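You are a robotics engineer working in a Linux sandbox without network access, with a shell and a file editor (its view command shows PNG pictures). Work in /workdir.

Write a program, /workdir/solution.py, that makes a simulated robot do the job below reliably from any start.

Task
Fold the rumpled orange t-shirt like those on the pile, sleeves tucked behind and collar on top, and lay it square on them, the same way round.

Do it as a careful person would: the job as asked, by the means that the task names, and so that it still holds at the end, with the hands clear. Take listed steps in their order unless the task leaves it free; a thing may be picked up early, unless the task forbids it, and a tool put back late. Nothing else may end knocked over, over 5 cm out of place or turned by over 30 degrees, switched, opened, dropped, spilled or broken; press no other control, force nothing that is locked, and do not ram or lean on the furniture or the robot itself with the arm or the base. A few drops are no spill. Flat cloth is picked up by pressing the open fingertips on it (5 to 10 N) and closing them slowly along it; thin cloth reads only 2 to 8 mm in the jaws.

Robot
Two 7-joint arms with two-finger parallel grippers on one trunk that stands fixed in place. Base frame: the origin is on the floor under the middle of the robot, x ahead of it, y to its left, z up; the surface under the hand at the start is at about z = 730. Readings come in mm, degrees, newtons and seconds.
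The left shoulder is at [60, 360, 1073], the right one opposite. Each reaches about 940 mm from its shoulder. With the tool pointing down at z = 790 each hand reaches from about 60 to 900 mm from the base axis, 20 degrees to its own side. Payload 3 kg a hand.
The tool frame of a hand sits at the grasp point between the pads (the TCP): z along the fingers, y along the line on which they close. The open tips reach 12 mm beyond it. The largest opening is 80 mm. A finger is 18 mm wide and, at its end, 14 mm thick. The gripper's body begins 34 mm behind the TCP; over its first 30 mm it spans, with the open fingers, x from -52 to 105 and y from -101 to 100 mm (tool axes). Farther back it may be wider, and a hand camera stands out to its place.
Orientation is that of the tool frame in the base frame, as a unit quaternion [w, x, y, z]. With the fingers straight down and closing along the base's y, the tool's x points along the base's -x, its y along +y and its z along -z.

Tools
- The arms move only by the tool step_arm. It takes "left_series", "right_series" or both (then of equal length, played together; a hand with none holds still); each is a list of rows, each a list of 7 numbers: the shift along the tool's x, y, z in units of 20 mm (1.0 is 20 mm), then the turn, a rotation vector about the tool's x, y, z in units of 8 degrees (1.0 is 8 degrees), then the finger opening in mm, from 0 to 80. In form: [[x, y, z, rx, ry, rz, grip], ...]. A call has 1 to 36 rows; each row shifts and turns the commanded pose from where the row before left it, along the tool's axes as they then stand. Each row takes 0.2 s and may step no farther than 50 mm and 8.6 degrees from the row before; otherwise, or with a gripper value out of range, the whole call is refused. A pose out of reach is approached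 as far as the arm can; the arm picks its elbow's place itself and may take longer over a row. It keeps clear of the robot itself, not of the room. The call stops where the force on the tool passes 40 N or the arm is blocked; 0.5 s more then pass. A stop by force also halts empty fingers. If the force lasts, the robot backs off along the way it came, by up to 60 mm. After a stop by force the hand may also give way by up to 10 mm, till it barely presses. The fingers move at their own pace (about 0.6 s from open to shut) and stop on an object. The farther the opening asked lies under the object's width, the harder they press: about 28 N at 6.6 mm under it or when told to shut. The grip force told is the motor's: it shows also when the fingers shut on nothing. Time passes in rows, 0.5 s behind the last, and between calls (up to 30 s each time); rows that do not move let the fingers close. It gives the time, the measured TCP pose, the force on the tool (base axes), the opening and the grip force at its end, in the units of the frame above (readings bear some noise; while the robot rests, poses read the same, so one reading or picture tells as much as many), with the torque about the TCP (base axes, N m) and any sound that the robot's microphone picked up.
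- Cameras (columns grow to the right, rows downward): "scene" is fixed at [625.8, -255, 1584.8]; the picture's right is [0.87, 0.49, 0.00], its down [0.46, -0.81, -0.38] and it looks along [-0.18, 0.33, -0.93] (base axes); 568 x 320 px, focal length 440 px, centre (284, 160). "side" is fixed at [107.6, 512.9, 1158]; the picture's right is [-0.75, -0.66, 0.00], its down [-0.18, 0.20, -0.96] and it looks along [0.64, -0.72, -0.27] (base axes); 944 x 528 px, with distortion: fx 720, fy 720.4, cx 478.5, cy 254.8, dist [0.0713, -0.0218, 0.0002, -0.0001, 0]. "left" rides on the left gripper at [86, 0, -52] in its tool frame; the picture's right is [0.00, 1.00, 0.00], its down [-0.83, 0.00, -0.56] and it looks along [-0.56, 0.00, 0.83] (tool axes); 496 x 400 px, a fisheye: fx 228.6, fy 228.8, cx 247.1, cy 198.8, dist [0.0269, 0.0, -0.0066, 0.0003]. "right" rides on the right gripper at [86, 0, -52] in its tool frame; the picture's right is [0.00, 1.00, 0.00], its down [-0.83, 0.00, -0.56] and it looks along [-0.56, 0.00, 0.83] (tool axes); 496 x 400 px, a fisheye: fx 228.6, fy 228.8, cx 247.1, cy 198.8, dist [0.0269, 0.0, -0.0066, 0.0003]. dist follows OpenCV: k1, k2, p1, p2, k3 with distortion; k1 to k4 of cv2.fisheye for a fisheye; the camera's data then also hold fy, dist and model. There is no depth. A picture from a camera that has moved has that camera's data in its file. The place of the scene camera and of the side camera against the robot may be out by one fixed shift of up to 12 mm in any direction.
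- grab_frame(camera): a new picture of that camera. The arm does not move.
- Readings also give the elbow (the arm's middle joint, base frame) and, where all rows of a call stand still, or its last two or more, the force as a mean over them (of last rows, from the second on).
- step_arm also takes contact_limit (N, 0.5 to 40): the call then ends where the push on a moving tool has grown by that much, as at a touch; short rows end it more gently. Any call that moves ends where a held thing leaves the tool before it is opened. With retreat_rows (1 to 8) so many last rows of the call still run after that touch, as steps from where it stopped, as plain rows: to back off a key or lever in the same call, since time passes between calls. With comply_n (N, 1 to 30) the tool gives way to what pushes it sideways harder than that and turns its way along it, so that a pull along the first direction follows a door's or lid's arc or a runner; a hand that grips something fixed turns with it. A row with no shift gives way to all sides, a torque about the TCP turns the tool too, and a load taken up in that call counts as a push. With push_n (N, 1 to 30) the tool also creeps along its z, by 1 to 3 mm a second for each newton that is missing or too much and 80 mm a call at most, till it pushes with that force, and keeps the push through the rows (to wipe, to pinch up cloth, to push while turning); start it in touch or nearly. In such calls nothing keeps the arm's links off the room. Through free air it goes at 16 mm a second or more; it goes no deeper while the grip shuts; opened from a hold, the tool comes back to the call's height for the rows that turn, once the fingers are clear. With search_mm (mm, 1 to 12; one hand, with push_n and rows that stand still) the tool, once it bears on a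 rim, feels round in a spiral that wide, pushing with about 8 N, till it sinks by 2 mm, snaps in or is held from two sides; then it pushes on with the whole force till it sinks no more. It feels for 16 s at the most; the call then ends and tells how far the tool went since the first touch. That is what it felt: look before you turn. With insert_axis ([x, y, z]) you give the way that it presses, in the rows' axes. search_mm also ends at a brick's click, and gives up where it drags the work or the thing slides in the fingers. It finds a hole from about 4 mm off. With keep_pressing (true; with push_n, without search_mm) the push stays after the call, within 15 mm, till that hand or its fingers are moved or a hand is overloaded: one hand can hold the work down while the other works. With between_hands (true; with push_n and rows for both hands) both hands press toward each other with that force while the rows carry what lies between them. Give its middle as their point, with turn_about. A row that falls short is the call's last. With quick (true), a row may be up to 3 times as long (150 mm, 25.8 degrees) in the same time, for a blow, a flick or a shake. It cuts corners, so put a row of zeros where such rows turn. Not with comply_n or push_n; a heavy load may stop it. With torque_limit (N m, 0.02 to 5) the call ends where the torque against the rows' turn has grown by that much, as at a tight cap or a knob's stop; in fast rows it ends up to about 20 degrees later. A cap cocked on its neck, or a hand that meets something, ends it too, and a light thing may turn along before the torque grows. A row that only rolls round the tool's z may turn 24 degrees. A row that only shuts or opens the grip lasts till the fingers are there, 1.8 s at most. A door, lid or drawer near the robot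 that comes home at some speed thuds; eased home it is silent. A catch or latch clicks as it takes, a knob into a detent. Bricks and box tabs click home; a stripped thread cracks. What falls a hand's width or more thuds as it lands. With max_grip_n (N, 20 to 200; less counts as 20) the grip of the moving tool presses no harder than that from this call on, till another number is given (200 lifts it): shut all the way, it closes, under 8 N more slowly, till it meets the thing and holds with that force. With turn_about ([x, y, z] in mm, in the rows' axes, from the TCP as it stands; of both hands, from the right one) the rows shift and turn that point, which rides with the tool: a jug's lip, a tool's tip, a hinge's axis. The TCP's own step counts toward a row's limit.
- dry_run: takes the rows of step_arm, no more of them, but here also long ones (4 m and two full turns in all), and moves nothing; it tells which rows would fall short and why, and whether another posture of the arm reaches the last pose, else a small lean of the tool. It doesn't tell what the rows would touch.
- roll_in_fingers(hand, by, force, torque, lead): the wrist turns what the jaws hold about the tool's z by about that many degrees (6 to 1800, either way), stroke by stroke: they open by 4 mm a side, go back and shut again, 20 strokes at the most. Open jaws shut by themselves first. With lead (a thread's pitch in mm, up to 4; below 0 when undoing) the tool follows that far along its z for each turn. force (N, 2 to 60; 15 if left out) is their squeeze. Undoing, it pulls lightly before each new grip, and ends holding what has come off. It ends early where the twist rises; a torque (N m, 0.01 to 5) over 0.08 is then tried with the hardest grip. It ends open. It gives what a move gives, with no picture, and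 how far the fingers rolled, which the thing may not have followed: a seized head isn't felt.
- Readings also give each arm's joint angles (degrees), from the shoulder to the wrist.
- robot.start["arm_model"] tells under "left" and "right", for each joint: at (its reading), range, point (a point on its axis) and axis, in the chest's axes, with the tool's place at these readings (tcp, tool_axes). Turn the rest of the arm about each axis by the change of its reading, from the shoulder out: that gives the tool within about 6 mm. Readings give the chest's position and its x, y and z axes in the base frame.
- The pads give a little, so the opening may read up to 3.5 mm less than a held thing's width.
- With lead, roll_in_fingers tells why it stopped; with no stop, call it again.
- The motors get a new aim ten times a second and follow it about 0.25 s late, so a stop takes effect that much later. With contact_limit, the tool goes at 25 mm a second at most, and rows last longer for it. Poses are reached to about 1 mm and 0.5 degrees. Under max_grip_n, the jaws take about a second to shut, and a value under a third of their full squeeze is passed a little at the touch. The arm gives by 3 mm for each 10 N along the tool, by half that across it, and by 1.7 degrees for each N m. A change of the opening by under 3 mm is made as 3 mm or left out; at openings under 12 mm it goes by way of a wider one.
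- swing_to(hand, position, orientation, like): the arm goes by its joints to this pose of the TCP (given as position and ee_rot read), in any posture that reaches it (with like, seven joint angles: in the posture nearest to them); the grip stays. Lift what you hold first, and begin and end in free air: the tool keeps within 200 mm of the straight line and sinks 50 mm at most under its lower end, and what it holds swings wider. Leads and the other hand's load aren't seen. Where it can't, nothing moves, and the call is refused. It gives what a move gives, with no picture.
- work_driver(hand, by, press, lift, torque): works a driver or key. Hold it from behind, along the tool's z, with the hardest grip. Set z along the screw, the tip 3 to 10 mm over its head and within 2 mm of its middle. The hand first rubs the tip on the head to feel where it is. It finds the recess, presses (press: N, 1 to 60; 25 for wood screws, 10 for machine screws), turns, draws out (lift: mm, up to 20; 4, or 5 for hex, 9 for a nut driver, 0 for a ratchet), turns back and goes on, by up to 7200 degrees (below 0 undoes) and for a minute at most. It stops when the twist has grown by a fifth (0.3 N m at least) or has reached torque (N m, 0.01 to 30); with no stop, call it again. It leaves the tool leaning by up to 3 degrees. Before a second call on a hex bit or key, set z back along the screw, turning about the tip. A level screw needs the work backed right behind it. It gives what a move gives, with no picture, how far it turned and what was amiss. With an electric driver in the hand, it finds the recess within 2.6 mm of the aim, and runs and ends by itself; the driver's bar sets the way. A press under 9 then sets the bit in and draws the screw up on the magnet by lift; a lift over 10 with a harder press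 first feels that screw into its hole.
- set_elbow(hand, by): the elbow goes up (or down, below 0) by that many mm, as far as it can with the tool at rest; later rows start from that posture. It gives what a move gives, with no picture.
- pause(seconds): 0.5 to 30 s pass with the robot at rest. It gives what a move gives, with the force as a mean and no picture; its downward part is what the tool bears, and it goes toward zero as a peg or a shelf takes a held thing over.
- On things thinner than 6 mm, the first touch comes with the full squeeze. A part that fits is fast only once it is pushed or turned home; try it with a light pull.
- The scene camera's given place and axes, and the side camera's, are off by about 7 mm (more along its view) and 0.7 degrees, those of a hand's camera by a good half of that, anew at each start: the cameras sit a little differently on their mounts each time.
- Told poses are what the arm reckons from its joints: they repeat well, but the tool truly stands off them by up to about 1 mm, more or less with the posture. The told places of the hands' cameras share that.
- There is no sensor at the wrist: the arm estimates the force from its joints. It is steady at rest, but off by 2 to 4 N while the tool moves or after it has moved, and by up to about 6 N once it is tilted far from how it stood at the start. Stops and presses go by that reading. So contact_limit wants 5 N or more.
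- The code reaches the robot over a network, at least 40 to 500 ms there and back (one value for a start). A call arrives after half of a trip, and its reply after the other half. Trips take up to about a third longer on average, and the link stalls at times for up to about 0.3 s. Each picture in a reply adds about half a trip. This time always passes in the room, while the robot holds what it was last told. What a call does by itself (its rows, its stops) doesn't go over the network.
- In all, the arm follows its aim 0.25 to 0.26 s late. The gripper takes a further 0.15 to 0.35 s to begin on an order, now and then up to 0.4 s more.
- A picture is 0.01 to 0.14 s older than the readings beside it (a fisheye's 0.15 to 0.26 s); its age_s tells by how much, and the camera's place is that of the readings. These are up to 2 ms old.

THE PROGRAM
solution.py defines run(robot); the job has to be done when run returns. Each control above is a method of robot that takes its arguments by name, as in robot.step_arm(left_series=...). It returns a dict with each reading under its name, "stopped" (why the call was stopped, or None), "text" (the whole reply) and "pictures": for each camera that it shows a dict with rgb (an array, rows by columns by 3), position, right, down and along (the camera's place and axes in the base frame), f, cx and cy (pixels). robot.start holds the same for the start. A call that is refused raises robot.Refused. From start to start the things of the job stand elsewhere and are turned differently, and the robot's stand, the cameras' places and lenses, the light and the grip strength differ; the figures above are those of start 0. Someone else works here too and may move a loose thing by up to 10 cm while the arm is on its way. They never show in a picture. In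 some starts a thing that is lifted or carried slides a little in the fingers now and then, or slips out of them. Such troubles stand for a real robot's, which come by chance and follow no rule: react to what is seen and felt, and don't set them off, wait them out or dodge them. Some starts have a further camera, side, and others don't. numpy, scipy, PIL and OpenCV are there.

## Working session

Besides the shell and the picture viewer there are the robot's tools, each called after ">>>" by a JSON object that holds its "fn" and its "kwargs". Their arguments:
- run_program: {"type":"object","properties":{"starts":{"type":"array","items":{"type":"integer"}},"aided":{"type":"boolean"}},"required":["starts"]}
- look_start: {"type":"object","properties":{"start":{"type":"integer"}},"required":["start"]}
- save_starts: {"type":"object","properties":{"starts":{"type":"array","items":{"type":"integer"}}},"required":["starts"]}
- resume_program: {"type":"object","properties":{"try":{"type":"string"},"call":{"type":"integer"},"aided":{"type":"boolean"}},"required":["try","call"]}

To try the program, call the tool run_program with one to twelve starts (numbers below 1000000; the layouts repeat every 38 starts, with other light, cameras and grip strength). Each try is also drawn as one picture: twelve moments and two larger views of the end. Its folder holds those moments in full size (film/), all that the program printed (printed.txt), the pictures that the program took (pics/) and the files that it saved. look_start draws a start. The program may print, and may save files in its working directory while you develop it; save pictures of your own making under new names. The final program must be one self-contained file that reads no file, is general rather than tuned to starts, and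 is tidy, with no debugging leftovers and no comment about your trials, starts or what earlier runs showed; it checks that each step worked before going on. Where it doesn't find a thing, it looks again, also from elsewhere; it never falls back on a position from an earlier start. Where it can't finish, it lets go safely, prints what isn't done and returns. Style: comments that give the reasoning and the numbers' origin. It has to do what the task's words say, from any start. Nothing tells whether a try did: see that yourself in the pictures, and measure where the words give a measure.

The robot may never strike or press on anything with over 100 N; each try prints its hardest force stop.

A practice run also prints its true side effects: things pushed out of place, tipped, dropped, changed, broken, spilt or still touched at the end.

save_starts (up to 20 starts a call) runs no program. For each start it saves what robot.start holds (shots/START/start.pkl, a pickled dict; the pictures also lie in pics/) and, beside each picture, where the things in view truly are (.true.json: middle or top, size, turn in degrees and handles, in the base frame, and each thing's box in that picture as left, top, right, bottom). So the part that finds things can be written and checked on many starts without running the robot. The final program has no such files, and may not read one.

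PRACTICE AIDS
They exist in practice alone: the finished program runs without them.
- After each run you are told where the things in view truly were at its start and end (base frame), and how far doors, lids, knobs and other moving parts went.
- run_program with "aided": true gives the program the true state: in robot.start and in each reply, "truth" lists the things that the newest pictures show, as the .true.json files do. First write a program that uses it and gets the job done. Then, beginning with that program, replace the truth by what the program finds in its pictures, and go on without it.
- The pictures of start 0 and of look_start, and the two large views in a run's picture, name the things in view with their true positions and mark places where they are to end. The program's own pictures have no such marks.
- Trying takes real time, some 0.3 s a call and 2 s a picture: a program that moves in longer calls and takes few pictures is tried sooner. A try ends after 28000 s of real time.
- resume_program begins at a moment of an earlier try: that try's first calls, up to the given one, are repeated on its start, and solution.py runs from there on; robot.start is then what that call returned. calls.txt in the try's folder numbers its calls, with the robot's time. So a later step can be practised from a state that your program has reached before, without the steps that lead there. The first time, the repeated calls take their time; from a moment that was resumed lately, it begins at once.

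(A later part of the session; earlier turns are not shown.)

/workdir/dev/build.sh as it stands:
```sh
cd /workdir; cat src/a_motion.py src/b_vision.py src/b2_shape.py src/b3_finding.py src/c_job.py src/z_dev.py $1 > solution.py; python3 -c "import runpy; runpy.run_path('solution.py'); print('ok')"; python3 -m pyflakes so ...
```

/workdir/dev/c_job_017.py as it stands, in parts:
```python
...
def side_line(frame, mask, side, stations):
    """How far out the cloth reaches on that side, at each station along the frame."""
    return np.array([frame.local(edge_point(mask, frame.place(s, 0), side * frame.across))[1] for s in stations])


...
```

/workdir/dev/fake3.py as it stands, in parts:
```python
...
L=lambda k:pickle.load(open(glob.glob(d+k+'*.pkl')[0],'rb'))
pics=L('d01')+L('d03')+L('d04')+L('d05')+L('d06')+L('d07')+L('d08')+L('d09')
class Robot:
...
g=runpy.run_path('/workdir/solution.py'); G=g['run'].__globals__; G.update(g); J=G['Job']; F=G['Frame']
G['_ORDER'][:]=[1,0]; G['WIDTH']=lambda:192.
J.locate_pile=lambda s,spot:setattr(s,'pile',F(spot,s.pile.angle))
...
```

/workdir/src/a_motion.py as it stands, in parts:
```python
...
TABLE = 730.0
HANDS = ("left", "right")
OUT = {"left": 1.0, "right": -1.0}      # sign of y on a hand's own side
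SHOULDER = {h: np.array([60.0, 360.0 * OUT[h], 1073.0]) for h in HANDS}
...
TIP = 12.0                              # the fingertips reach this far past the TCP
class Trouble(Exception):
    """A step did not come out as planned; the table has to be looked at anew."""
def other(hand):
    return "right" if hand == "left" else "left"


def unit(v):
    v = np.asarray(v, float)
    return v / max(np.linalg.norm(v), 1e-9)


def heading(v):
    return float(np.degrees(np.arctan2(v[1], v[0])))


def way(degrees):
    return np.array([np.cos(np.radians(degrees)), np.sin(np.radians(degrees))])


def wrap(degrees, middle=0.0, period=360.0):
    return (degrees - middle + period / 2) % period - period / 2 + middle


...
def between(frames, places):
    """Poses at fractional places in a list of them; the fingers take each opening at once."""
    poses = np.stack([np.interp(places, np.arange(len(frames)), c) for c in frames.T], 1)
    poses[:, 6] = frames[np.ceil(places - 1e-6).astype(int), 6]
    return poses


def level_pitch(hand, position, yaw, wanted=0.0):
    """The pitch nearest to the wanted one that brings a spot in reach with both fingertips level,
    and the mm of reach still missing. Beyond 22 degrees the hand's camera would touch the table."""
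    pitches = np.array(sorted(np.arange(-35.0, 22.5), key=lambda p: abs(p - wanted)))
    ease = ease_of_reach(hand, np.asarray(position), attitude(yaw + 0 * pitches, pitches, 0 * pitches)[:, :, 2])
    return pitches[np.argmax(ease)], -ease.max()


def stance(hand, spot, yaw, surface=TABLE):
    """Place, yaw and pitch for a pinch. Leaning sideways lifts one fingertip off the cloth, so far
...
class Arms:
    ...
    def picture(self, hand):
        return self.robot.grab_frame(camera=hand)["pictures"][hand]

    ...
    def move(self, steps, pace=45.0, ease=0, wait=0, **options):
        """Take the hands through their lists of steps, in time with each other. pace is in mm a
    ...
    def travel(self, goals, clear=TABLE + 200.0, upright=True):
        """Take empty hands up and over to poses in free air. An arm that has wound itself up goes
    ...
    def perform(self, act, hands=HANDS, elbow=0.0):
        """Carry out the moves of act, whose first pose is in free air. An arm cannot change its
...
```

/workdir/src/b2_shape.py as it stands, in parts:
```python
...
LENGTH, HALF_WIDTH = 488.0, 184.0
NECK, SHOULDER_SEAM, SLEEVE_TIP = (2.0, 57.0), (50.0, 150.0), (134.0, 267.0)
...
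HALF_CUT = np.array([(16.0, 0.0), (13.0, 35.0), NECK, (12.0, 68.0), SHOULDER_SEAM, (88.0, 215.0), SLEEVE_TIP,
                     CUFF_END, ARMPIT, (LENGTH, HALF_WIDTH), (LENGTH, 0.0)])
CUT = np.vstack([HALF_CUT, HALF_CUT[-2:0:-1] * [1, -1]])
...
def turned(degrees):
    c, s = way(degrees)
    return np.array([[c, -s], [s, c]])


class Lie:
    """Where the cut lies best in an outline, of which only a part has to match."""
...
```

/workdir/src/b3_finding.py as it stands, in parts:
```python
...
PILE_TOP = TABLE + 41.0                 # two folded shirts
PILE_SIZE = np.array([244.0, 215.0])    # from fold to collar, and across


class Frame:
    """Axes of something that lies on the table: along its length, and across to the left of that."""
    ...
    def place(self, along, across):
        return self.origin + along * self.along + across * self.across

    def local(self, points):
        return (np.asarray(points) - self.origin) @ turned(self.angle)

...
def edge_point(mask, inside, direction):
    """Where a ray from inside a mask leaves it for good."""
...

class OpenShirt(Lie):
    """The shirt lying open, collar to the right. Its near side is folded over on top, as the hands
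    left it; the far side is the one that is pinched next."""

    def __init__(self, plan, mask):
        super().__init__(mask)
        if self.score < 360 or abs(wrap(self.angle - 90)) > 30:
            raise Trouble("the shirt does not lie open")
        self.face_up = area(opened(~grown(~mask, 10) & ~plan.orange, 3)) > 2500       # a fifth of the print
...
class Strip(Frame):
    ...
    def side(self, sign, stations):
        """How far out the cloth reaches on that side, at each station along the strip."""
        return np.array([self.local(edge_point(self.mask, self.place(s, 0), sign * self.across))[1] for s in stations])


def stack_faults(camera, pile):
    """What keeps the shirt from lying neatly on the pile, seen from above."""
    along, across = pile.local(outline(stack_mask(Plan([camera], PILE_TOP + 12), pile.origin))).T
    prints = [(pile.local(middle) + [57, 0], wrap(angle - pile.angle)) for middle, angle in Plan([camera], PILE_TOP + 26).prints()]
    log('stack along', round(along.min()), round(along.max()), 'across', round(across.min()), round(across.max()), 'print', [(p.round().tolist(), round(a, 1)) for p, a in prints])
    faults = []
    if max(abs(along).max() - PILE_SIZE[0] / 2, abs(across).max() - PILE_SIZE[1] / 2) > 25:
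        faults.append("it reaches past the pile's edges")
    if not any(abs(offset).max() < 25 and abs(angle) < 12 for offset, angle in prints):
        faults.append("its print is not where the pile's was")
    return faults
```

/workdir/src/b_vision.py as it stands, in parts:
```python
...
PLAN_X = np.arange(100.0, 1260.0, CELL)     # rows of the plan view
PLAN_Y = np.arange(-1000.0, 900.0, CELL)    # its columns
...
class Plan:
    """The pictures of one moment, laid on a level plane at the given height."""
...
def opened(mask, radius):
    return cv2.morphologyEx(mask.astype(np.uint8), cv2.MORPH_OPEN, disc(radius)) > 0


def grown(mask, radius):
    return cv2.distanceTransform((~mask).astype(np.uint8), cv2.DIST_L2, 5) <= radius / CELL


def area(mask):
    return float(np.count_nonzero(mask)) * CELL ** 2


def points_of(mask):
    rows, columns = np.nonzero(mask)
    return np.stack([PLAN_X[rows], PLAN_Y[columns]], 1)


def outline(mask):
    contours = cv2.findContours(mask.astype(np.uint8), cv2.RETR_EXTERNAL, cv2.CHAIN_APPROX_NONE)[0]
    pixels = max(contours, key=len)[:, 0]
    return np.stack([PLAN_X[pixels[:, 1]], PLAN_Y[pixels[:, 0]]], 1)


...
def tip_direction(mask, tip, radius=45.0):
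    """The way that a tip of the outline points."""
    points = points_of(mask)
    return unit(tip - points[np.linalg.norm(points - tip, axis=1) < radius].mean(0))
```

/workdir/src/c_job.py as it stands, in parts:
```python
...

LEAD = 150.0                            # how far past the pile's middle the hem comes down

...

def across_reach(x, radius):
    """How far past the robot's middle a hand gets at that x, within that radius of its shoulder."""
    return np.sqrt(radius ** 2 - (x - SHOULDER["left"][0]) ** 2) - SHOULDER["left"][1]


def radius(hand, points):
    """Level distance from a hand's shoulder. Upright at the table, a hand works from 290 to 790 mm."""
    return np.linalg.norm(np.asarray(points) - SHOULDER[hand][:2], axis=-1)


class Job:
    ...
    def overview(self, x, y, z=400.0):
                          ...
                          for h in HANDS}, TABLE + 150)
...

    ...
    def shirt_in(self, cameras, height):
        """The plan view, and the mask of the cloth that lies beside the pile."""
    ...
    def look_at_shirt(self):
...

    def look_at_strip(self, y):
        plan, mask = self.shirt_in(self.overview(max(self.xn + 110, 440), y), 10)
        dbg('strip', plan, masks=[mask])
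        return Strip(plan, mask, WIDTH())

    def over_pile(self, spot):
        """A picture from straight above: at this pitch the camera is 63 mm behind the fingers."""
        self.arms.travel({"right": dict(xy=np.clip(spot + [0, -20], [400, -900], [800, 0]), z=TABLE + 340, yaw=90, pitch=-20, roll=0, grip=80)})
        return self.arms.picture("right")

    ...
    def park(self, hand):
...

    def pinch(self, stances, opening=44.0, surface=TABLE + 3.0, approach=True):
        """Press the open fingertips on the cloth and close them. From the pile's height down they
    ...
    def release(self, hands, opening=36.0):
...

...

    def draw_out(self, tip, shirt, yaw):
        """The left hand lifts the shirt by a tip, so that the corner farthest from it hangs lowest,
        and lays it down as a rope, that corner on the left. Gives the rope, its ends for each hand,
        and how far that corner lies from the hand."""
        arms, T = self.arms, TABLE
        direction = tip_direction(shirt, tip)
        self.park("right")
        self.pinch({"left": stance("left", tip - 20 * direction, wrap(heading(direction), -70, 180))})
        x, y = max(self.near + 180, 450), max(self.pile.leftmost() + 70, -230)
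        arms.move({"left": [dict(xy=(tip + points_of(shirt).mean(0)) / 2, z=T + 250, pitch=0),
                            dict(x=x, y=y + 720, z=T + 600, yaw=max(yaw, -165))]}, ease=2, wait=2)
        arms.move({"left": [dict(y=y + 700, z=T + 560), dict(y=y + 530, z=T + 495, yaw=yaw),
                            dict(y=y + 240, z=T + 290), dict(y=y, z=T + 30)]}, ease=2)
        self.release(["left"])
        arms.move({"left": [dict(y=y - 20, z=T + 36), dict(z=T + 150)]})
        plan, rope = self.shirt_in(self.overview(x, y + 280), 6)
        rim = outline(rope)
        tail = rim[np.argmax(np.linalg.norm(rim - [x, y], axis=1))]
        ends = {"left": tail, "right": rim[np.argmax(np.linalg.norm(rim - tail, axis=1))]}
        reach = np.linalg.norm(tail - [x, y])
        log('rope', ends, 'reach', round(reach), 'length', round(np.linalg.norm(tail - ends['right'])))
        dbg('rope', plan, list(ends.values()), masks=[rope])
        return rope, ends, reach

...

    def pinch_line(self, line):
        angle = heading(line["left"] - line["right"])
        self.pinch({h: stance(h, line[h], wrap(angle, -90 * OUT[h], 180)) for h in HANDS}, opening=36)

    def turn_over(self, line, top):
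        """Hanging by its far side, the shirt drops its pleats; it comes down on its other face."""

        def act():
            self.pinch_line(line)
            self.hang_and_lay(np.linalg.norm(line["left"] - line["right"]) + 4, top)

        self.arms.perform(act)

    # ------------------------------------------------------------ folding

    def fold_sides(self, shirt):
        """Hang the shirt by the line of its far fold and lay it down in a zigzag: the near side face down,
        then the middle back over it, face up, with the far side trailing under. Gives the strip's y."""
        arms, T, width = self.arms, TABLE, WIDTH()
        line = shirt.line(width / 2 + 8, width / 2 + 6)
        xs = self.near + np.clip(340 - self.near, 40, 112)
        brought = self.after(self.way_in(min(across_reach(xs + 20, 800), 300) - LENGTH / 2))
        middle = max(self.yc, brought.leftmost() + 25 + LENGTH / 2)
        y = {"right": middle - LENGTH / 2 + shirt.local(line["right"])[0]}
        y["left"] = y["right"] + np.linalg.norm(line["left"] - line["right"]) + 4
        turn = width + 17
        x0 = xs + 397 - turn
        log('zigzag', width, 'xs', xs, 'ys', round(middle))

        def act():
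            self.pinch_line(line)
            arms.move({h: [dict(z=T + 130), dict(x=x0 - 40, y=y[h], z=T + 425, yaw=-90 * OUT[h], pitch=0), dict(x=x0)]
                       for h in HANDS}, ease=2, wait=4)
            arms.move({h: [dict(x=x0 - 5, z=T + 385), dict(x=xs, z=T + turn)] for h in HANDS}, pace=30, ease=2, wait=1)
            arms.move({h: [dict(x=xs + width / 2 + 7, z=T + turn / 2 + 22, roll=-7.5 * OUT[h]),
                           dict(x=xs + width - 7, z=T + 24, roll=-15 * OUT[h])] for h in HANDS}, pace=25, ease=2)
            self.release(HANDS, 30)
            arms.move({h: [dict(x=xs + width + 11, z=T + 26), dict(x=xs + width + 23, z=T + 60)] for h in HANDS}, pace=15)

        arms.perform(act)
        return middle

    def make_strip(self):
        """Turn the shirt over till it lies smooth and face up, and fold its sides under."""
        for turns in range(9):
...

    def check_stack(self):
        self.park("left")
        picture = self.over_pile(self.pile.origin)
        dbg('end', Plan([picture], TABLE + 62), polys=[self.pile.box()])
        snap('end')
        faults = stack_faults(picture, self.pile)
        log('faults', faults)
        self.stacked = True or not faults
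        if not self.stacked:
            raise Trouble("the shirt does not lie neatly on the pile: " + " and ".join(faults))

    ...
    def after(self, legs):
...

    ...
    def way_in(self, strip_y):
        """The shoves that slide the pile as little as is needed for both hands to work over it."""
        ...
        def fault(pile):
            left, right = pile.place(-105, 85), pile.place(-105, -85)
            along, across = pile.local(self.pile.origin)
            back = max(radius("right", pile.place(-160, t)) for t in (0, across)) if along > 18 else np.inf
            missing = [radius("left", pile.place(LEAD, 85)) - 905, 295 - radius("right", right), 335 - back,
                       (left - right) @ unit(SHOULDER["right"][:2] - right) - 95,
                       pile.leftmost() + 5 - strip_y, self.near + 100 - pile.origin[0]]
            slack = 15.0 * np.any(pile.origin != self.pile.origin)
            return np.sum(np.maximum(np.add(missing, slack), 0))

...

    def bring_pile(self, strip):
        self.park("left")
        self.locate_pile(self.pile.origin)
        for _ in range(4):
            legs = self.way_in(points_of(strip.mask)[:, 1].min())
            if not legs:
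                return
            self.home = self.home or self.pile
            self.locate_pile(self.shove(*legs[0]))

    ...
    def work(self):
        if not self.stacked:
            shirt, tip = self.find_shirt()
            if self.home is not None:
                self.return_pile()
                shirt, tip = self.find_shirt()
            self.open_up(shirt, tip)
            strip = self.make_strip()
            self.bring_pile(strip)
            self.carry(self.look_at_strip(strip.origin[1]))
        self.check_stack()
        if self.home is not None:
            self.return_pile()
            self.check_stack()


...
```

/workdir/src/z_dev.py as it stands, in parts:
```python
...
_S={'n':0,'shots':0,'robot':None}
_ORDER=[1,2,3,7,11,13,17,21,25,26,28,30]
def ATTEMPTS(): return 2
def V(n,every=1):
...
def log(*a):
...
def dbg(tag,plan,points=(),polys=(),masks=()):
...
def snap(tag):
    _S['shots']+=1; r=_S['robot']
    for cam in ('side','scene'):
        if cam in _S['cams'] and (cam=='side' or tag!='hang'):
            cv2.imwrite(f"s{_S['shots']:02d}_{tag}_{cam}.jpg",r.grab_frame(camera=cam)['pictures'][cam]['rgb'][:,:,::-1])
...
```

```bash
cd /workdir && python3 - <<'E'
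import re
s=open('src/c_job.py').read()
def swap(start,end,new):
    global s
    i=s.index(start); j=s.index(end,i); s=s[:i]+new+s[j:]

swap('LEAD = 150.0','def across_reach','''HALF = WIDTH / 2 - 17                   # how far from the middle line the hands hold the folded shirt


''')
swap('    def look_at_strip','    def over_pile','''    def look_at_folded(self, y, tag):
        plan, mask = self.shirt_in(self.overview(max(self.xn + 110, 440), y), 12)
        dbg(tag, plan, masks=[mask])
        snap(tag)
        return plan, mask

''')
swap('    def draw_out','    def pinch_line','''    def draw_out(self, tip, shirt):
        """The left hand lifts the shirt by a tip, so that the corner farthest from it hangs lowest, and
        lays that corner out on the table. Gives the corner, the cloth's mask and the corner's level
        distance from the hand."""
        arms, T = self.arms, TABLE
        direction = tip_direction(shirt, tip)
        self.park("right")
        self.pinch({"left": stance("left", tip - 20 * direction, wrap(heading(direction), -70, 180))})
        x, y = max(self.near + 180, 450), max(self.pile.leftmost() + 70, -150)
        lift = {"left": [dict(xy=(tip + points_of(shirt).mean(0)) / 2, z=T + 250, pitch=0), dict(x=x, y=y, z=T + 600, yaw=0)]}
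        for yaw, enough in ((0, 390), (-170, 385), (-40, 372)):
            arms.move(lift, ease=2, wait=2)
            arms.move({"left": [dict(y=y + 20, z=T + 560, yaw=yaw), dict(y=y + 190, z=T + 495), dict(y=y + 480, z=T + 290)],
                       "right": [{}, {}, dict(x=x, y=y + 60, z=T + 330, yaw=90, pitch=-15)]}, ease=2)
            plan, shirt = self.shirt_in([arms.picture("right")], 4)
            rim = outline(shirt)
            rim = rim[rim[:, 1] < y + 330]
            if not len(rim):
                raise Trouble("the shirt's lowest corner does not show")
            distances = np.linalg.norm(rim - arms.at("left")[:2], axis=1)
            tail, reach = rim[np.argmax(distances)], distances.max()
            log('tail', tail, round(reach))
            dbg('tail', plan, [tail], masks=[shirt])
            if reach > enough:
                return tail, shirt, reach
            lift = {"right": [dict(x=450, y=-450, z=T + 420)], "left": [dict(y=y + 350, z=T + 450), dict(y=y, z=T + 600)]}
        return tail, shirt, 0.0

    def open_up(self, shirt, tip):
        """Get hold of a sleeve's tip and of the hem's corner opposite, lay the shirt out by them, and
        change from that sleeve to the shoulder on the corner's side."""
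        arms, T = self.arms, TABLE
        for _ in range(3):
            tip, shirt, reach = self.draw_out(tip, shirt)
            if reach:
                break
            arms.move({"left": [dict(y=arms.aim["left"][1] + 120, z=T + 60)]}, ease=2)
            self.release(["left"], 50)
        else:
            raise Trouble("the lowest corner keeps curling under")
        span, direction = min(reach, 408), tip_direction(shirt, tip)
        self.pinch({"right": stance("right", tip - 22 * direction, wrap(heading(direction) + 90, 0, 180))})
        xn, y, half = self.xn, self.yc + 20, (span + 92) / 2
        x0 = min(xn + 380, 890)
        arms.move({"left": [dict(z=T + 400), dict(x=x0, y=y + half, yaw=-90)],
                   "right": [dict(z=T + 200, pitch=0), dict(x=x0, y=y - half, z=T + 400, yaw=0)]}, ease=2, wait=2)
        arms.move({h: [dict(x=x0 - 110, z=T + 335), dict(x=xn + 10, z=T + 70)] for h in HANDS}, ease=2)
        arms.move({"left": [dict(y=y + half - 15, z=T + 35)], "right": [dict(z=T + 50)]})
        self.release(["left"], 50)
        arms.travel({"left": dict(x=max(xn + 170, 450), y=y + 90, z=T + 400, pitch=-10, grip=80)}, T + 150)
        plan, shirt = self.shirt_in([arms.picture("left")], 6)
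        lie = Lie(shirt)
        shoulder = lie.place(52, 120)
        log('diagonal', round(lie.score), round(lie.angle), shoulder.round())
        dbg('diag', plan, [shoulder], polys=[CUT @ turned(lie.angle).T + lie.origin])
        if lie.score < 300 or abs(wrap(lie.angle + 135)) > 35:
            raise Trouble("the collar does not show on the left")
        self.pinch({"left": stance("left", shoulder, wrap(lie.angle, -90, 180))})
        self.hang_and_lay(span, 52, corner=True)

    def hang_and_lay(self, span, top, corner=False):
        """Hang the shirt by one side and lay it down toward the robot. The hands are span apart, the left
        one that far below the collar. With corner, the right one holds the hem's very corner."""
        arms, T, xn = self.arms, TABLE, self.xn
        y = {"left": self.yc + LENGTH / 2 - top, "right": self.yc + LENGTH / 2 - top - span}
        # The sleeve hangs 395 mm low; it is dragged a little, which straightens it.
        x0 = {h: min(xn + 465, 60 + np.sqrt(890 ** 2 - (y[h] - SHOULDER[h][1]) ** 2)) for h in HANDS}
        rise, pitch = {"left": 0, "right": 25 * corner}, {"left": 0, "right": 30 * corner}
        roll = {h: np.clip((radius(h, [xn, y[h]]) - 310) / 5, 0, 0 if corner else 20) * OUT[h] for h in HANDS}
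        arms.move({h: [dict(z=T + 130), dict(x=x0[h] - 130, y=y[h], z=T + 415 + rise[h], yaw=-90 * OUT[h], pitch=pitch[h]),
                       dict(x=x0[h])] for h in HANDS}, ease=2, wait=3)
        arms.move({h: [dict(x=x0[h] - 10, z=T + 395 + rise[h]), dict(x=xn + 45, z=T + 50 + rise[h] / 2, pitch=pitch[h] / 2),
                       dict(x=xn + 8 - rise[h] / 2, z=T + 28, roll=roll[h], pitch=0)] for h in HANDS}, ease=2)
        self.release(HANDS)

''')
swap('    def turn_over','    def check_stack','''    def turn_over(self, line, top):
        """Hanging by its far side, the shirt drops its pleats. It comes down on its other face, with
        what lay beyond the pinches folded on top."""

        def act():
            self.pinch({h: stance(h, line[h], wrap(heading(line["left"] - line["right"]), -90 * OUT[h], 180)) for h in HANDS}, 36)
            self.hang_and_lay(np.linalg.norm(line["left"] - line["right"]) + 4, top)

        self.arms.perform(act)

    # ------------------------------------------------------------ folding

    def fold_near_side(self):
        """Turn the shirt over till it lies smooth and face down, its near side folded onto its back."""
        out = (132, 140)[V(2)]
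        for turns in range(9):
            shirt = self.look_at_shirt()
            if turns and shirt.half_folded:
                return shirt
            line = shirt.line(out, out)
            self.turn_over(line, shirt.local(line["left"])[0])
        raise Trouble("the shirt does not come to lie smooth")

    def fold_far_side(self, shirt):
        """Take the far sleeve and hem corner, and mirror them in a line alongside the near fold."""
        arms, T, edge = self.arms, TABLE, shirt.fold
        spots = {"left": shirt.sleeve - 24 * unit(2 * shirt.out - shirt.along / 3), "right": shirt.corner - 18 * (shirt.along + shirt.out)}
        yaws = {"left": edge.angle + 90, "right": edge.angle + 180}
        steps = {}
        for h, lift in (("left", 85), ("right", 40)):
            along, across = edge.local(spots[h])
            end = 2 * WIDTH - across + (33, 45)[V(2, 2)]
            steps[h] = [dict(xy=edge.place(along, across + k * (end - across)), z=T + z, pitch=0)
                        for k, z in ((0.12, 15 + 0.6 * lift), (0.5, 15 + lift), (0.88, 22 + 0.5 * lift), (1, 25))]
            log('far', h, round(along), round(across), round(end))

        def act():
            lean = level_pitch("left", [*spots["left"], T + TIP], yaws["left"], 15)[0]
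            self.pinch({"left": (spots["left"], yaws["left"], lean), "right": stance("right", spots["right"], yaws["right"])}, 36)
            arms.move(steps, pace=20, ease=1)
            self.release(HANDS, 30)

        arms.perform(act)

    def abreast(self, middle, z, angle, roll=0.0):
        """Both hands side by side across the folded shirt, facing that way."""
        return {h: dict(xy=middle + HALF * OUT[h] * way(angle + 90), z=z, yaw=angle - 90 * OUT[h], roll=roll * OUT[h]) for h in HANDS}

    def follow(self, stops, **options):
        self.arms.move({h: [stop[h] for stop in stops] for h in HANDS}, **options)

    def pinch_abreast(self, middle, angle, opening, surface, roll=0.0):
        """The hands are only 164 mm apart, so they lean apart by 28 degrees in all, with their
        cameras outward, and come in from their own sides."""
        grip = self.abreast(middle, TABLE + 17, angle)
        pitch = dict.fromkeys(HANDS, 14)
        for _ in range(2):
            pitch = {h: level_pitch(h, [*grip[h]["xy"], TABLE + 17], grip[h]["yaw"], 28 - pitch[other(h)])[0] for h in HANDS}
        self.arms.move({h: [dict(grip[h], xy=grip[h]["xy"] + [0, 130 * OUT[h]], z=TABLE + 220, pitch=pitch[h], grip=opening),
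                            dict(grip[h], z=TABLE + 100)] for h in HANDS})
        self.pinch({h: (grip[h]["xy"], grip[h]["yaw"], pitch[h]) for h in HANDS}, opening, surface, approach=False)

    def part(self):
        """Take the hands up and apart."""
        arms = self.arms
        arms.move({h: [dict(z=arms.aim[h][2] + 90), dict(y=arms.aim[h][1] + 120 * OUT[h], z=TABLE + 260, roll=0)] for h in HANDS})

    def fold_in_half(self, strip):
        """Bring the shoulders over onto the hem. On the way the strip is drawn to the left as far as
        the pile will need room, or the left hand's reach demands. Gives the y of the packet."""
        arms, T, angle = self.arms, TABLE, strip.angle - 180
        leftmost = self.after(self.way_in(across_reach(self.xn + 20, 800) - 50)).leftmost()
        hem = strip.place(-strip.length / 2, 0)
        drawn = max(25, leftmost + 25 - hem[1], -across_reach(self.xn + 190, 815) - 15 - hem[1])
        hem = hem + drawn * strip.along
        log('half drawn', round(drawn), hem.round())

        def at(s, z, roll=0.0):
            return self.abreast(hem + s * strip.along, T + z, angle, roll)

        def act():
            start = strip.length - 44 - drawn
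            self.pinch_abreast(hem + start * strip.along, angle, 52, T + 4)
            self.follow([at(235 + 0.75 * (start - 235), 150), at(235, 227)], pace=25, ease=2)
            self.follow([at(130, 160), at(50, 75), at(22, 36)], pace=25, ease=2)
            self.release(HANDS, 40)
            self.follow([at(-20, 36)], pace=20)
            self.part()

        arms.perform(act, elbow=0.5)
        return hem[1] + 110

    def carry(self, packet):
        """Take all layers at the shoulders, so that the packet hangs with its fold lowest. The fold
        comes down at the pile's near edge, and the hands go on to its collar."""
        arms, T, Z, pile = self.arms, TABLE, PILE_TOP, self.pile
        down, opening = ((66, 50), (46, 60), (56, 60))[V(3, 4)]
        start = packet.place(packet.length / 2 - down, 0)
        hang, end = packet.length - down + 8, packet.length / 2 - down + 4
        over, turn = pile.place(-112, 0), wrap(pile.angle - packet.angle)

        def act():
            self.pinch_abreast(start, packet.angle, opening, T + 8)
            back = packet.place(20 - packet.length / 2, 0)
            self.follow([self.abreast(start + 0.3 * (back - start), T + 0.7 * hang, packet.angle), self.abreast(back, T + hang + 20, packet.angle)]
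                        + [self.abreast(back + k * (over - back), Z + hang + 45, packet.angle + k * turn) for k in np.linspace(0, 1, 7)],
                        pace=30, ease=2, wait=4)
            if arms.script is None: snap('carry')
            self.follow([self.abreast(pile.place(s, 0), Z + z, pile.angle, roll) for s, z, roll in
                         ((-112, hang, 0), (-20, 0.72 * hang, -5), (end - 12, 75, -12), (end, 36, -12))], pace=22, ease=1)
            self.release(HANDS, 44)
            self.stacked = arms.script is None
            self.part()

        arms.perform(act, elbow=0.5)

''')
swap('    def pinch_line','    def turn_over','')
s=s.replace('''missing = [radius("left", pile.place(LEAD, 85)) - 905, 295''','''missing = [radius("left", pile.place(65, 85)) - 870, 295''')
s=s.replace('''    def bring_pile(self, strip):''','''    def bring_pile(self, packet):''').replace('points_of(strip.mask)[:, 1].min())','points_of(packet.mask)[:, 1].min())')
s=s.replace('''            strip = self.make_strip()
            self.bring_pile(strip)
            self.carry(self.look_at_strip(strip.origin[1]))
''','''            self.fold_far_side(self.fold_near_side())
            y = self.fold_in_half(Folded(*self.look_at_folded(self.yc, 'strip'), 90))
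            self.bring_pile(Folded(*self.look_at_folded(y, 'packet'), -90))
            self.carry(Folded(*self.look_at_folded(y, 'packet'), -90))
''')
open('src/c_job.py','w').write(s)

s=open('src/b3_finding.py').read()
swap('class OpenShirt','def stack_faults','''def side_line(mask, frame, sign, stations):
    """How far out the cloth reaches on one side of a frame, at each station along it."""
    across = way(frame.angle + 90)
    return np.array([frame.local(edge_point(mask, frame.place(s, 0), sign * across))[1] for s in stations])


class OpenShirt(Lie):
    """The shirt lying open, collar to the left. Its near side is folded over on top, as the hands
    left it; the far side is the one that is pinched next."""

    def __init__(self, plan, mask):
        super().__init__(mask)
        if self.score < 360 or abs(wrap(self.angle + 90)) > 30:
            raise Trouble("the shirt does not lie open")
        self.face_up = area(opened(~grown(~mask, 10) & ~plan.orange, 3)) > 2500       # a fifth of the print
        self.along, self.out = way(self.angle), way(self.angle + 90)
        self.edge = outline(mask)
        down, self.aside = self.local(self.edge).T
        self.tip = np.argmin(np.where((self.aside > 15) & (self.aside < 105), down, np.inf))
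        self.corner, near = (self.edge[np.argmax(self.edge @ (self.along + k * self.out))] for k in (0.8, -0.8))
        self.sleeve = self.edge[np.argmax(self.aside)]
        # With nothing folded under, the hem's corner is square (it reads about 100 degrees) and
        # 502 mm from the collar's tip, and 270 to 320 mm of the hem show.
        wedge = 360 * area(mask & (np.hypot(PLAN_X[:, None] - self.corner[0], PLAN_Y - self.corner[1]) < 100)) / (np.pi * 100 ** 2)
        length, hem = np.linalg.norm(self.corner - [self.edge[self.tip], near], axis=1)
        self.smooth = length > 482 and 88 < wedge < 108 and hem > 250
        stations = np.arange(70.0, 471.0, 50.0)
        fold = side_line(mask, self, -1, stations)
        slope, offset = np.polyfit(stations, fold, 1)
        self.fold = Frame(self.place(0, offset), self.angle + np.degrees(slope))
        bow = abs(fold - offset - slope * stations).max()
        span = self.fold.local([self.edge[self.tip], self.sleeve, self.corner])[:, 1] - [NECK[1], SLEEVE_TIP[1], HALF_WIDTH]
        self.half_folded = self.smooth and not self.face_up and bow < 12 and abs(span - WIDTH / 2).max() < 25
        log('lie', round(self.score), round(self.angle), 'up', self.face_up, 'length', round(length), 'wedge', round(wedge), 'hem', round(hem), self.smooth,
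            'fold', fold.round().astype(int).tolist(), 'bow', round(bow), 'span', span.round(), self.half_folded)

    def line(self, out_top, out_hem):
        """Pinch places at the ends of a line down the far side, that far from the middle line at the
        shoulder and at the hem. They are measured off the collar's tip and the hem's corner, as
        pleats may lie between."""
        wanted = np.hypot(np.interp(out_top, HALF_CUT[2:6, 1], HALF_CUT[2:6, 0]) - NECK[0], out_top - NECK[1])
        miss = abs(np.linalg.norm(self.edge - self.edge[self.tip], axis=1) - wanted)
        top = self.edge[np.argmin(np.where(self.aside > self.aside[self.tip], miss, np.inf))]
        hem = edge_point(self.mask, self.corner - (HALF_WIDTH - 3 - out_hem) * self.out - 100 * self.along, self.along)
        return {"left": top + 16 * self.along, "right": hem - 16 * self.along}


class Folded(Frame):
    """The shirt with both sides folded in; the frame points from its middle to the collar, which lies
    at about that heading."""

    def __init__(self, plan, mask, angle):
        super().__init__(points_of(mask).mean(0), angle)
        self.mask = mask
        self.length = np.ptp(self.local(points_of(mask))[:, 0])
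        stations = np.linspace(25 - self.length / 2, self.length / 2 - 65, 7)
        for _ in range(2):
            right, left = (side_line(mask, self, sign, stations) for sign in (-1, 1))
            slope, offset = np.polyfit(stations, (right + left) / 2, 1)
            super().__init__(self.place(0, offset), self.angle + np.degrees(slope))
        end, collar = np.percentile(self.local(points_of(mask))[:, 0], [1.0, 99.9]) - [3, 0]
        super().__init__(self.place((end + collar) / 2, 0), self.angle)
        self.length, self.widths = collar - end, left - right
        self.widest = abs(self.local(points_of(mask))[:, 1]).max()
        prints = [self.local(middle) for camera in plan.cameras for middle, _ in Plan([camera], TABLE + 20).prints()]
        log('folded', self.origin.round(), round(self.angle, 1), 'length', round(self.length), 'widths', self.widths.round().astype(int).tolist(), 'widest', round(self.widest), 'print', [p.round().tolist() for p in prints if abs(p).max() < 100])


''')
s=s.replace('''PILE_SIZE = np.array([244.0, 215.0])    # from fold to collar, and across
''','''PILE_SIZE = np.array([244.0, 215.0])    # from fold to collar, and across
WIDTH = 198.0                           # between the side folds; they spread a little under the upper half
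''')
open('src/b3_finding.py','w').write(s)
s=open('src/z_dev.py').read()
s=s.replace('_ORDER=[1,2,3,7,11,13,17,21,25,26,28,30]','_ORDER=[0,1,3,6,7,10,11,13,21,26,28,35]').replace('def ATTEMPTS(): return 2','def ATTEMPTS(): return 1')
s=s.replace("(cam=='side' or tag!='hang')","(cam=='side' or tag=='carry')")
open('src/z_dev.py','w').write(s)
E
sh dev/build.sh; ls runs/016_start0 | head -30; grep -v '^#' runs/016_start0/log.txt | cut -c1-150 | head -30
```

```text
ok
calls.txt
d01_survey.pkl
d01_survey.png
d02_heap.pkl
d02_heap.png
d03_tail.pkl
d03_tail.png
d04_diag.pkl
d04_diag.png
d05_laid.pkl
d05_laid.png
d06_turned.pkl
d06_turned.png
d08_strip.pkl
d08_strip.png
d09_strip.pkl
d09_strip.png
d12_end.pkl
d12_end.png
film
film.png
log.txt
pics
printed.txt
s07_hang_side.jpg
s10_carry_scene.jpg
s10_carry_side.jpg
s11_placed_scene.jpg
s11_placed_side.jpg
s13_end_scene.jpg
start 0 /workdir/runs/016_start0
route 190 [(-41, 120)]
near 337.0 pile [ 684. -353.] 1.1 left -243 basket 292.0 yc 103 xn 367.0
pinched {'left': 4.3}
tail [556. -70.] 402
pinched {'right': 3.6}
diagonal 638 -135 [644. 156.] print 5428.0
pinched {'left': 3.3}
laid score 558 angle -82.9 [462. 347.] up False
line tip [ 4. 60.] top [ 39. 128.] corner [500. 139.] hem [498.  83.]
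PERFORM turn_over 36 {(0.0, 0.0): inf}
pinched {'left': 3.6, 'right': 3.0}
turned score 594 angle -90.2 [482. 358.] up True
line tip [ 6. 60.] top [ 30. 112.] corner [491. 157.] hem [494.  79.]
zigzag 212 0 0
PERFORM fold_sides 36 {(0.0, 0.0): inf}
pinched {'left': 3.3, 'right': 4.6}
strip [480.  86.] 89.5 length 492 near [91.0, 93.0, 96.0, 94.0, 93.0, 94.0, 90.0] far [-96.0, -94.0, -91.0, -93.0, -94.0, -93.0, -95.0] widths [187.0,
pile [ 684. -356.] 1.3
route 250 [(0, 180)]
shove 0 180 right 0 [ 840. -352.  747.]
PERFORM shove 36 {(0.0,): inf}
pile [ 500. -364.] 1.3
route 0 []
strip [480.  86.] 89.3 length 491 near [91.0, 96.0, 96.0, 95.0, 93.0, 96.0, 88.0] far [-96.0, -93.0, -91.0, -90.0, -94.0, -93.0, -95.0] widths [187.0,
pitch {'left': np.float64(14.0), 'right': np.float64(14.0)}
PERFORM carry 34 {(0.0, 0.0): inf}
pitch {'left': np.float64(14.0), 'right': np.float64(14.0)}
pinched {'left': 7.3, 'right': 5.0}
return 184 4 0.0
```

```bash
cd /workdir && for s in 7 28 21 1; do echo == $s; grep -B8 '^lie' runs/018_start$s/log.txt | grep -E '^lie|own_corners' | sed -E 's/.*corners=(\S+) top_z=(\S+) own_corners=(\S+).*neck=(\S+).*/C\1 top\2 own\3 neck\4/' | head -12 | cut -c1-220; done; grep -E 'PERFORM turn_over' -A9 runs/018_start7/log.txt | cut -c1-150 | tail -9
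```

```text
== 7
C[[790,-46,732],[622,291,732],[386,286,744],[418,-97,740]] top775 own[[622,291,732],[393,294,743],[549,10,742],[781,-54,731]] neck[501,-120,732]
lie 482 80 up True length 432 wedge 96 hem 230 area 113000.0 False
C[[808,-20,732],[671,339,740],[410,295,742],[479,-133,732]] top769 own[[483,319,732],[665,338,732],[801,-28,733],[572,-75,739]] neck[539,-123,732]
lie 536 86 up False length 491 wedge 96 hem 257 area 126000.0 True
C[[798,-3,731],[686,369,732],[419,343,733],[432,-102,743]] top754 own[[676,369,732],[470,346,737],[564,-36,741],[798,-3,731]] neck[539,-110,732]
lie 557 90 up True length 503 wedge 95 hem 263 area 139000.0 True
== 28
C[[600,52,736],[477,310,735],[183,348,752],[272,-41,738]] top781 own[[409,227,732],[183,348,752],[367,96,741],[600,52,736]] neck[327,-32,732]
lie 501 84 up True length 367 wedge 120 hem 275 area 107000.0 False
C[[611,108,733],[502,389,735],[242,355,742],[249,-11,737]] top776 own[[301,264,739],[502,389,735],[611,108,733],[384,59,739]] neck[362,-18,732]
lie 541 94 up False length 440 wedge 114 hem 237 area 122000.0 False
C[[620,79,732],[486,453,732],[235,406,742],[251,-11,747]] top763 own[[475,451,732],[295,390,739],[391,27,736],[620,79,732]] neck[355,-27,732]
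lie 520 88 up True length 494 wedge 93 hem 246 area 126000.0 False
C[[611,95,732],[503,451,734],[233,443,743],[252,-12,739]] top754 own[[282,445,738],[494,454,732],[611,95,732],[386,59,739]] neck[363,-22,732]
lie 617 92 up False length 495 wedge 97 hem 262 area 139000.0 True
C[[616,98,733],[513,462,732],[232,442,744],[251,-11,742]] top754 own[[492,462,732],[289,439,736],[376,57,739],[616,98,733]] neck[361,-19,732]
lie 617 92 up True length 498 wedge 96 hem 273 area 142000.0 True
== 21
C[[835,-124,734],[695,248,732],[454,218,743],[466,-204,745]] top768 own[[684,246,732],[445,205,732],[604,-120,744],[835,-124,734]] neck[564,-221,732]
lie 529 87 up True length 482 wedge 101 hem 244 area 126000.0 False
C[[835,-98,735],[728,265,747],[465,252,733],[477,-197,748]] top754 own[[525,254,737],[724,264,732],[835,-98,735],[613,-135,744]] neck[581,-206,732]
lie 587 90 up False length 488 wedge 98 hem 258 area 135000.0 True
C[[844,-95,732],[740,269,739],[460,257,741],[474,-197,742]] top755 own[[723,267,732],[520,253,737],[603,-125,748],[844,-95,732]] neck[585,-206,732]
lie 624 92 up True length 489 wedge 96 hem 272 area 141000.0 True
== 1
C[[840,-77,739],[704,215,740],[422,255,730],[503,-180,739]] top769 own[[644,184,732],[422,255,730],[599,-40,741],[833,-88,733]] neck[558,-172,732]
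lie 485 83 up True length 405 wedge 126 hem 287 area 120000.0 False
C[[842,-39,733],[717,280,747],[479,249,742],[477,-158,745]] top760 own[[519,182,736],[715,279,738],[842,-39,733],[618,-103,742]] neck[592,-169,732]
lie 543 94 up False length 467 wedge 98 hem 238 area 127000.0 False
C[[863,-61,736],[735,306,738],[474,276,745],[482,-153,743]] top760 own[[726,307,732],[535,253,736],[612,-99,742],[863,-61,736]] neck[600,-169,732]
lie 567 89 up True length 491 wedge 101 hem 255 area 137000.0 True
C[[818,-58,734],[702,303,734],[452,284,737],[478,-181,743]] top752 own[[532,276,736],[692,301,732],[818,-58,734],[633,-106,738]] neck[570,-183,732]
lie 564 92 up False length 498 wedge 98 hem 243 area 132000.0 False
C[[855,-44,735],[740,314,732],[467,303,742],[480,-153,743]] top752 own[[729,313,732],[526,297,737],[605,-85,746],[855,-44,735]] neck[600,-162,732]
lie 561 92 up True length 490 wedge 103 hem 266 area 144000.0 True
C[[811,-53,733],[705,304,732],[453,283,733],[481,-178,746]] top753 own[[533,277,737],[685,300,732],[819,-44,734],[626,-110,737]] neck[581,-180,732]
lie 565 96 up False length 493 wedge 98 hem 243 area 131000.0 False
#53 [656s t=116.5] step 3  | l [608,314,793] F[-1,-1,0] w35.6 q[30,31,-23,125,25,28,-94] | r [670,-102,794] F[0,-1,-1] w36.4 q[49,47,-29,99,31,42,-93]
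#54 [660s t=118.2] step 6  | l [608,315,746] F[0,0,0] w35.6 q[26,37,-18,123,29,23,-97] | r [669,-102,746] F[0,-3,0] w36.4 q[46,52,-25,97,33,38,-95] 
#55 [683s t=121.4] step 4 {'push_n': 7.0} | l [609,314,745] F[-1,1,6] w3.2 q[26,38,-18,123,28,23,-96] | r [670,-102,745] F[0,-1,6] w3.2 q[46,52,-25,96
pinched {'left': 3.2, 'right': 3.2}
#56 [717s t=126.0] step 20  | l [800,325,1141] F[-2,0,0] w3.2 q[15,44,-26,45,18,94,-93] | r [884,-91,1140] F[-2,-1,0] w3.2 q[32,52,-30,44,28,56,-80] 
#57 [751s t=130.5] step 19  | l [427,332,758] F[0,0,0] w3.2 q[-11,25,26,158,52,-16,-130] | r [428,-90,756] F[0,-1,-1] w3.2 q[64,32,-12,146,44,-13,-81]
#58 [760s t=131.8] step 1  | l [427,335,758] F[0,0,1] w36.0 q[-14,26,28,158,50,-18,-129] | r [428,-91,758] F[0,-1,-1] w36.0 q[64,32,-13,146,45,-13,-81
#59 [767s t=136.1] step 9  | l [550,302,1129] F[-1,0,1] w80.0 q[54,-16,-42,122,-16,71,-71] | r [547,-97,1130] F[0,-1,-1] w80.0 q[115,16,-92,109,12,74,
#60 [770s t=138.5] swin 0 {'hand': 'left'} | l [549,302,1130] F[0,-1,0] w80.0 q[-1,-12,9,122,-4,70,-81] 
```

```bash
cd /workdir && python3 - <<'E'
s=open('src/c_job.py').read()
s=s.replace('(-20, 0.72 * hang, -5), (end - 12, 75, -12), (end, 36, -12))','(-20, 0.72 * hang, 5), (end - 12, 75, 12), (end, 36, 12))')
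s=s.replace('''        out = (132, 140)[V(2)]
''','').replace('shirt.line(out, out)','shirt.line(116, (134, 144)[V(2)])')
s=s.replace('shirt.sleeve - 24 * unit(2 * shirt.out - shirt.along / 3)','shirt.sleeve - 32 * shirt.out + 3 * shirt.along')
s=s.replace('end = 2 * WIDTH - across + (33, 45)[V(2, 2)]','end = 2 * np.interp(along, [40, LENGTH], [WIDTH + 5, WIDTH - 11]) - across + (33, 45)[V(2, 2)]')
s=s.replace("HALF = WIDTH / 2 - 17  ","HALF = WIDTH / 2 - 19  ")
open('src/c_job.py','w').write(s)
s=open('src/b3_finding.py').read()
s=s.replace('abs(span - WIDTH / 2).max() < 25','abs(span - WIDTH / 2).max() < 32').replace('bow < 12','bow < 14')
open('src/b3_finding.py','w').write(s)
s=open('dev/fake3.py').read()
s=s.replace("pics=L('d01')+L('d03')+L('d04')+L('d05')+L('d06')+L('d07')+L('d08')+L('d09')","M=lambda k:pickle.load(open(glob.glob('/workdir/runs/016_start0/'+k+'*.pkl')[0],'rb'))\npics=L('d01')+M('d03')+M('d04')+M('d05')+M('d06')+M('d08')+M('d08')+M('d08')")
s=s.replace("G['_ORDER'][:]=[1,0]; G['WIDTH']=lambda:192.","O=G['OpenShirt']; _i=O.__init__\ndef init(s,*a): _i(s,*a); s.half_folded=True\nO.__init__=init")
open('dev/fake3.py','w').write(s)
E
sh dev/build.sh; python3 dev/fake3.py
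```

```text
ok
The shirt lies folded on the pile.
start 0 /tmp/f
near 337.0 pile [ 684. -353.] 1.1 yc 33 xn 367.0
pinched {'left': 4.0}
tail [556. -70.] 402
pinched {'right': 4.0}
diagonal 638 -135 [644. 156.]
pinched {'left': 4.0}
lie 558 -83 up False length 502 wedge 98 hem 320 True fold [-104, -104, -105, -109, -115, -125, -156, -182, -160] bow 24 span [ 78.  94. 123.] False
PERFORM turn_over 36 {(0.0, 0.0): inf}
pinched {'left': 4.0, 'right': 4.0}
lie 594 -90 up True length 495 wedge 102 hem 270 True fold [-117, -112, -110, -112, -112, -114, -114, -115, -117] bow 5 span [115. 112.  88.] False
far left 144 347 84
far right 472 254 154
PERFORM fold_far_side 35 {(0.0, 0.0): inf}
pinched {'left': 4.0, 'right': 4.0}
folded [480.  87.] 89.4 length 490 widths [183, 187, 187, 185, 185, 187, 183] widest 96 print [[86.0, -2.0], [71.0, 3.0]]
route 150 [(-41, 80)]
half drawn 25 [ 478. -133.]
PERFORM fold_in_half 36 {(0.5, 0.5): inf}
pinched {'left': 4.0, 'right': 4.0}
folded [481.  81.] -91.4 length 490 widths [175, 185, 187, 185, 188, 189, 185] widest 97 print [[-93.0, 0.0], [-78.0, -4.0]]
route 150 [(-41, 80)]
shove -41 80 right 0 [ 803. -453.  747.]
PERFORM shove 35 {(0.0,): inf}
route 0 []
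folded [481.  81.] -91.4 length 490 widths [175, 185, 187, 185, 188, 189, 185] widest 97 print [[-93.0, 0.0], [-78.0, -4.0]]
PERFORM carry 19 {(0.5, 0.5): inf}
pinched {'left': 4.0, 'right': 4.0}
stack along -159 91 across -93 156 print [([-23.0, 26.0], 1.7)]
faults ["it reaches past the pile's edges", "its print is not where the pile's was"]
return 60 -52 0.0
route 253 [(90, np.float64(52.48472231924059)), (180, np.float64(60.37676641782175))]
shove 90 52 right 0 [ 619. -157.  747.]
PERFORM shove 35 {(0.0,): inf}
return 60 0 0.0
route 130 [(180, np.float64(60.37676641782176))]
shove 180 60 right 0 [ 463. -357.  747.]
PERFORM shove 35 {(0.0,): inf}
return 0 0 0.0
route 0 []
stack along -220 31 across -40 208 print [([-83.0, 79.0], 1.7)]
faults ["it reaches past the pile's edges", "its print is not where the pile's was"]
```

```bash
cd /workdir && python3 - <<'E'
import glob,re,numpy as np
D=[];S=[]
for f in glob.glob('runs/0*/log.txt'):
    for m in re.findall(r'own_corners=(\[\[\S+\]\])',open(f).read()):
        try: p=np.array(eval(m),float)
        except: continue
        if p.shape!=(4,3): continue
        D.append((np.linalg.norm(p[0]-p[1]),f[5:-8])); S.append(np.linalg.norm(p[2]-p[3]))
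D.sort(reverse=True); print([(round(a),b) for a,b in D[:60:4]]); print(np.sort(S)[::-1][:60:4].round())
E
python3 dev/sheet.py 016 0,1,7,13 'laid|turned' 4 310 0.7
```

```text
[(344, '008_start26'), (340, '008_start10'), (334, '008_start13'), (333, '008_start13'), (325, '010_start6'), (321, '008_start16'), (319, '010_start6'), (317, '008_start28'), (316, '008_start7'), (315, '008_start6'), (313, '008_start1'), (310, '010_start11'), (307, '018_start26'), (307, '008_start3'), (306, '008_start16')]
[526. 525. 524. 523. 521. 518. 517. 515. 514. 512. 509. 508. 506. 503.
 500.]
```

View /workdir/view/a.jpg

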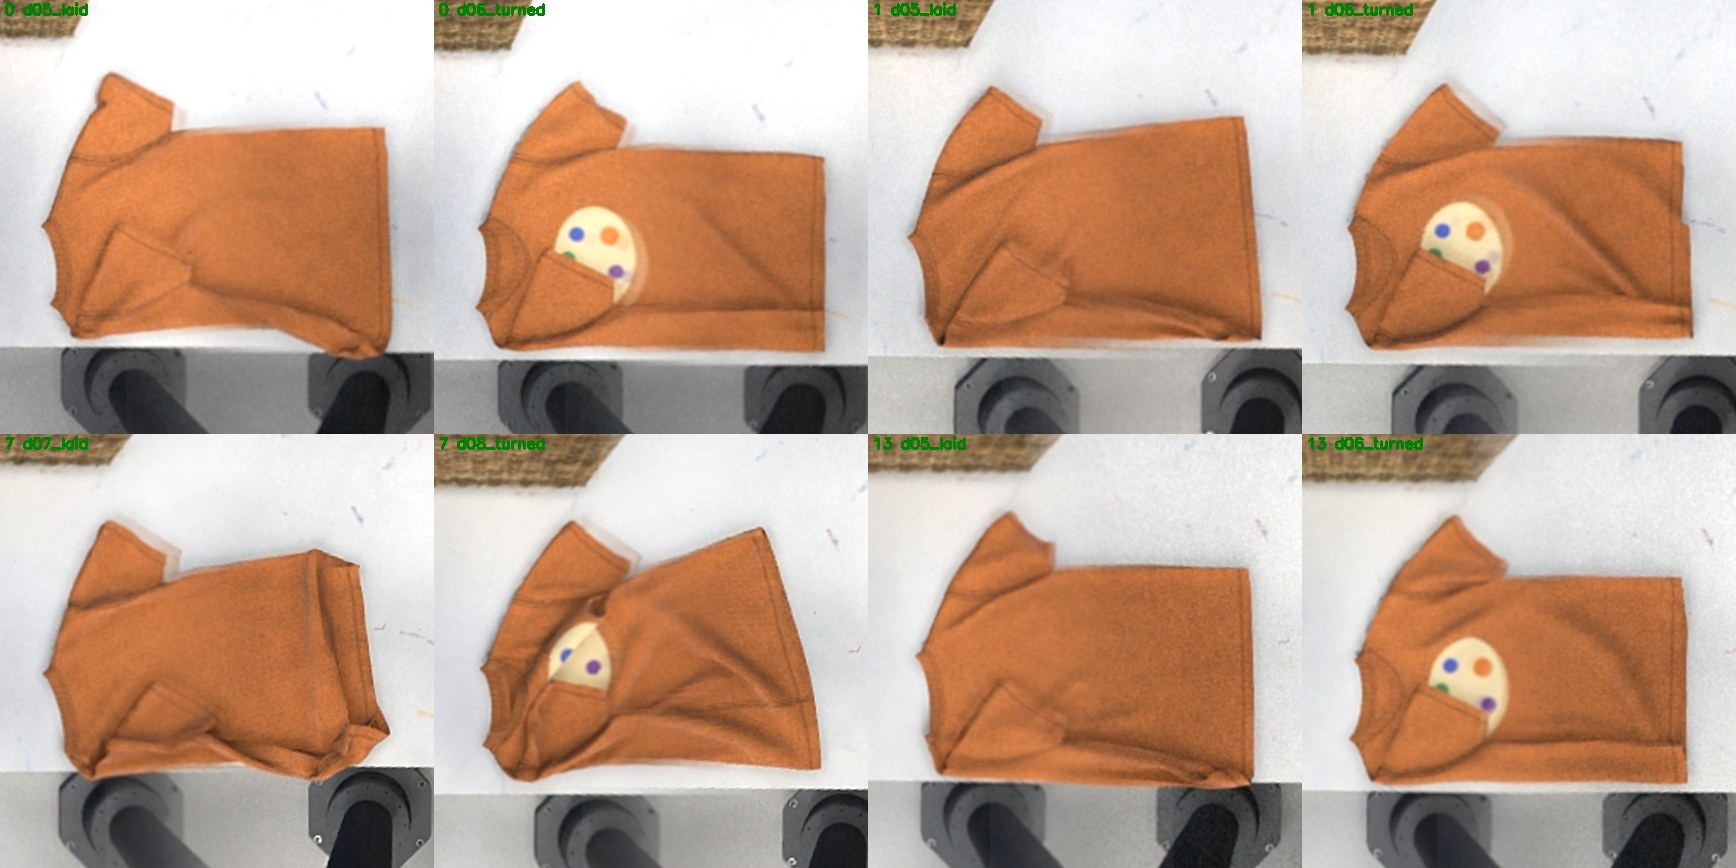

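```bash
cd /workdir && sed -i 's/shirt.line(116, (134, 144)\[V(2)\])/shirt.line(108, (108, 124)[V(2)])/; s/+ (33, 45)\[V(2, 2)\]/+ (26, 38)[V(2, 2)]/' src/c_job.py && sed -i 's/abs(span - WIDTH \/ 2).max() < 32/abs(span - WIDTH \/ 2).max() < 34/' src/b3_finding.py && sh dev/build.sh
```

```text
ok
```

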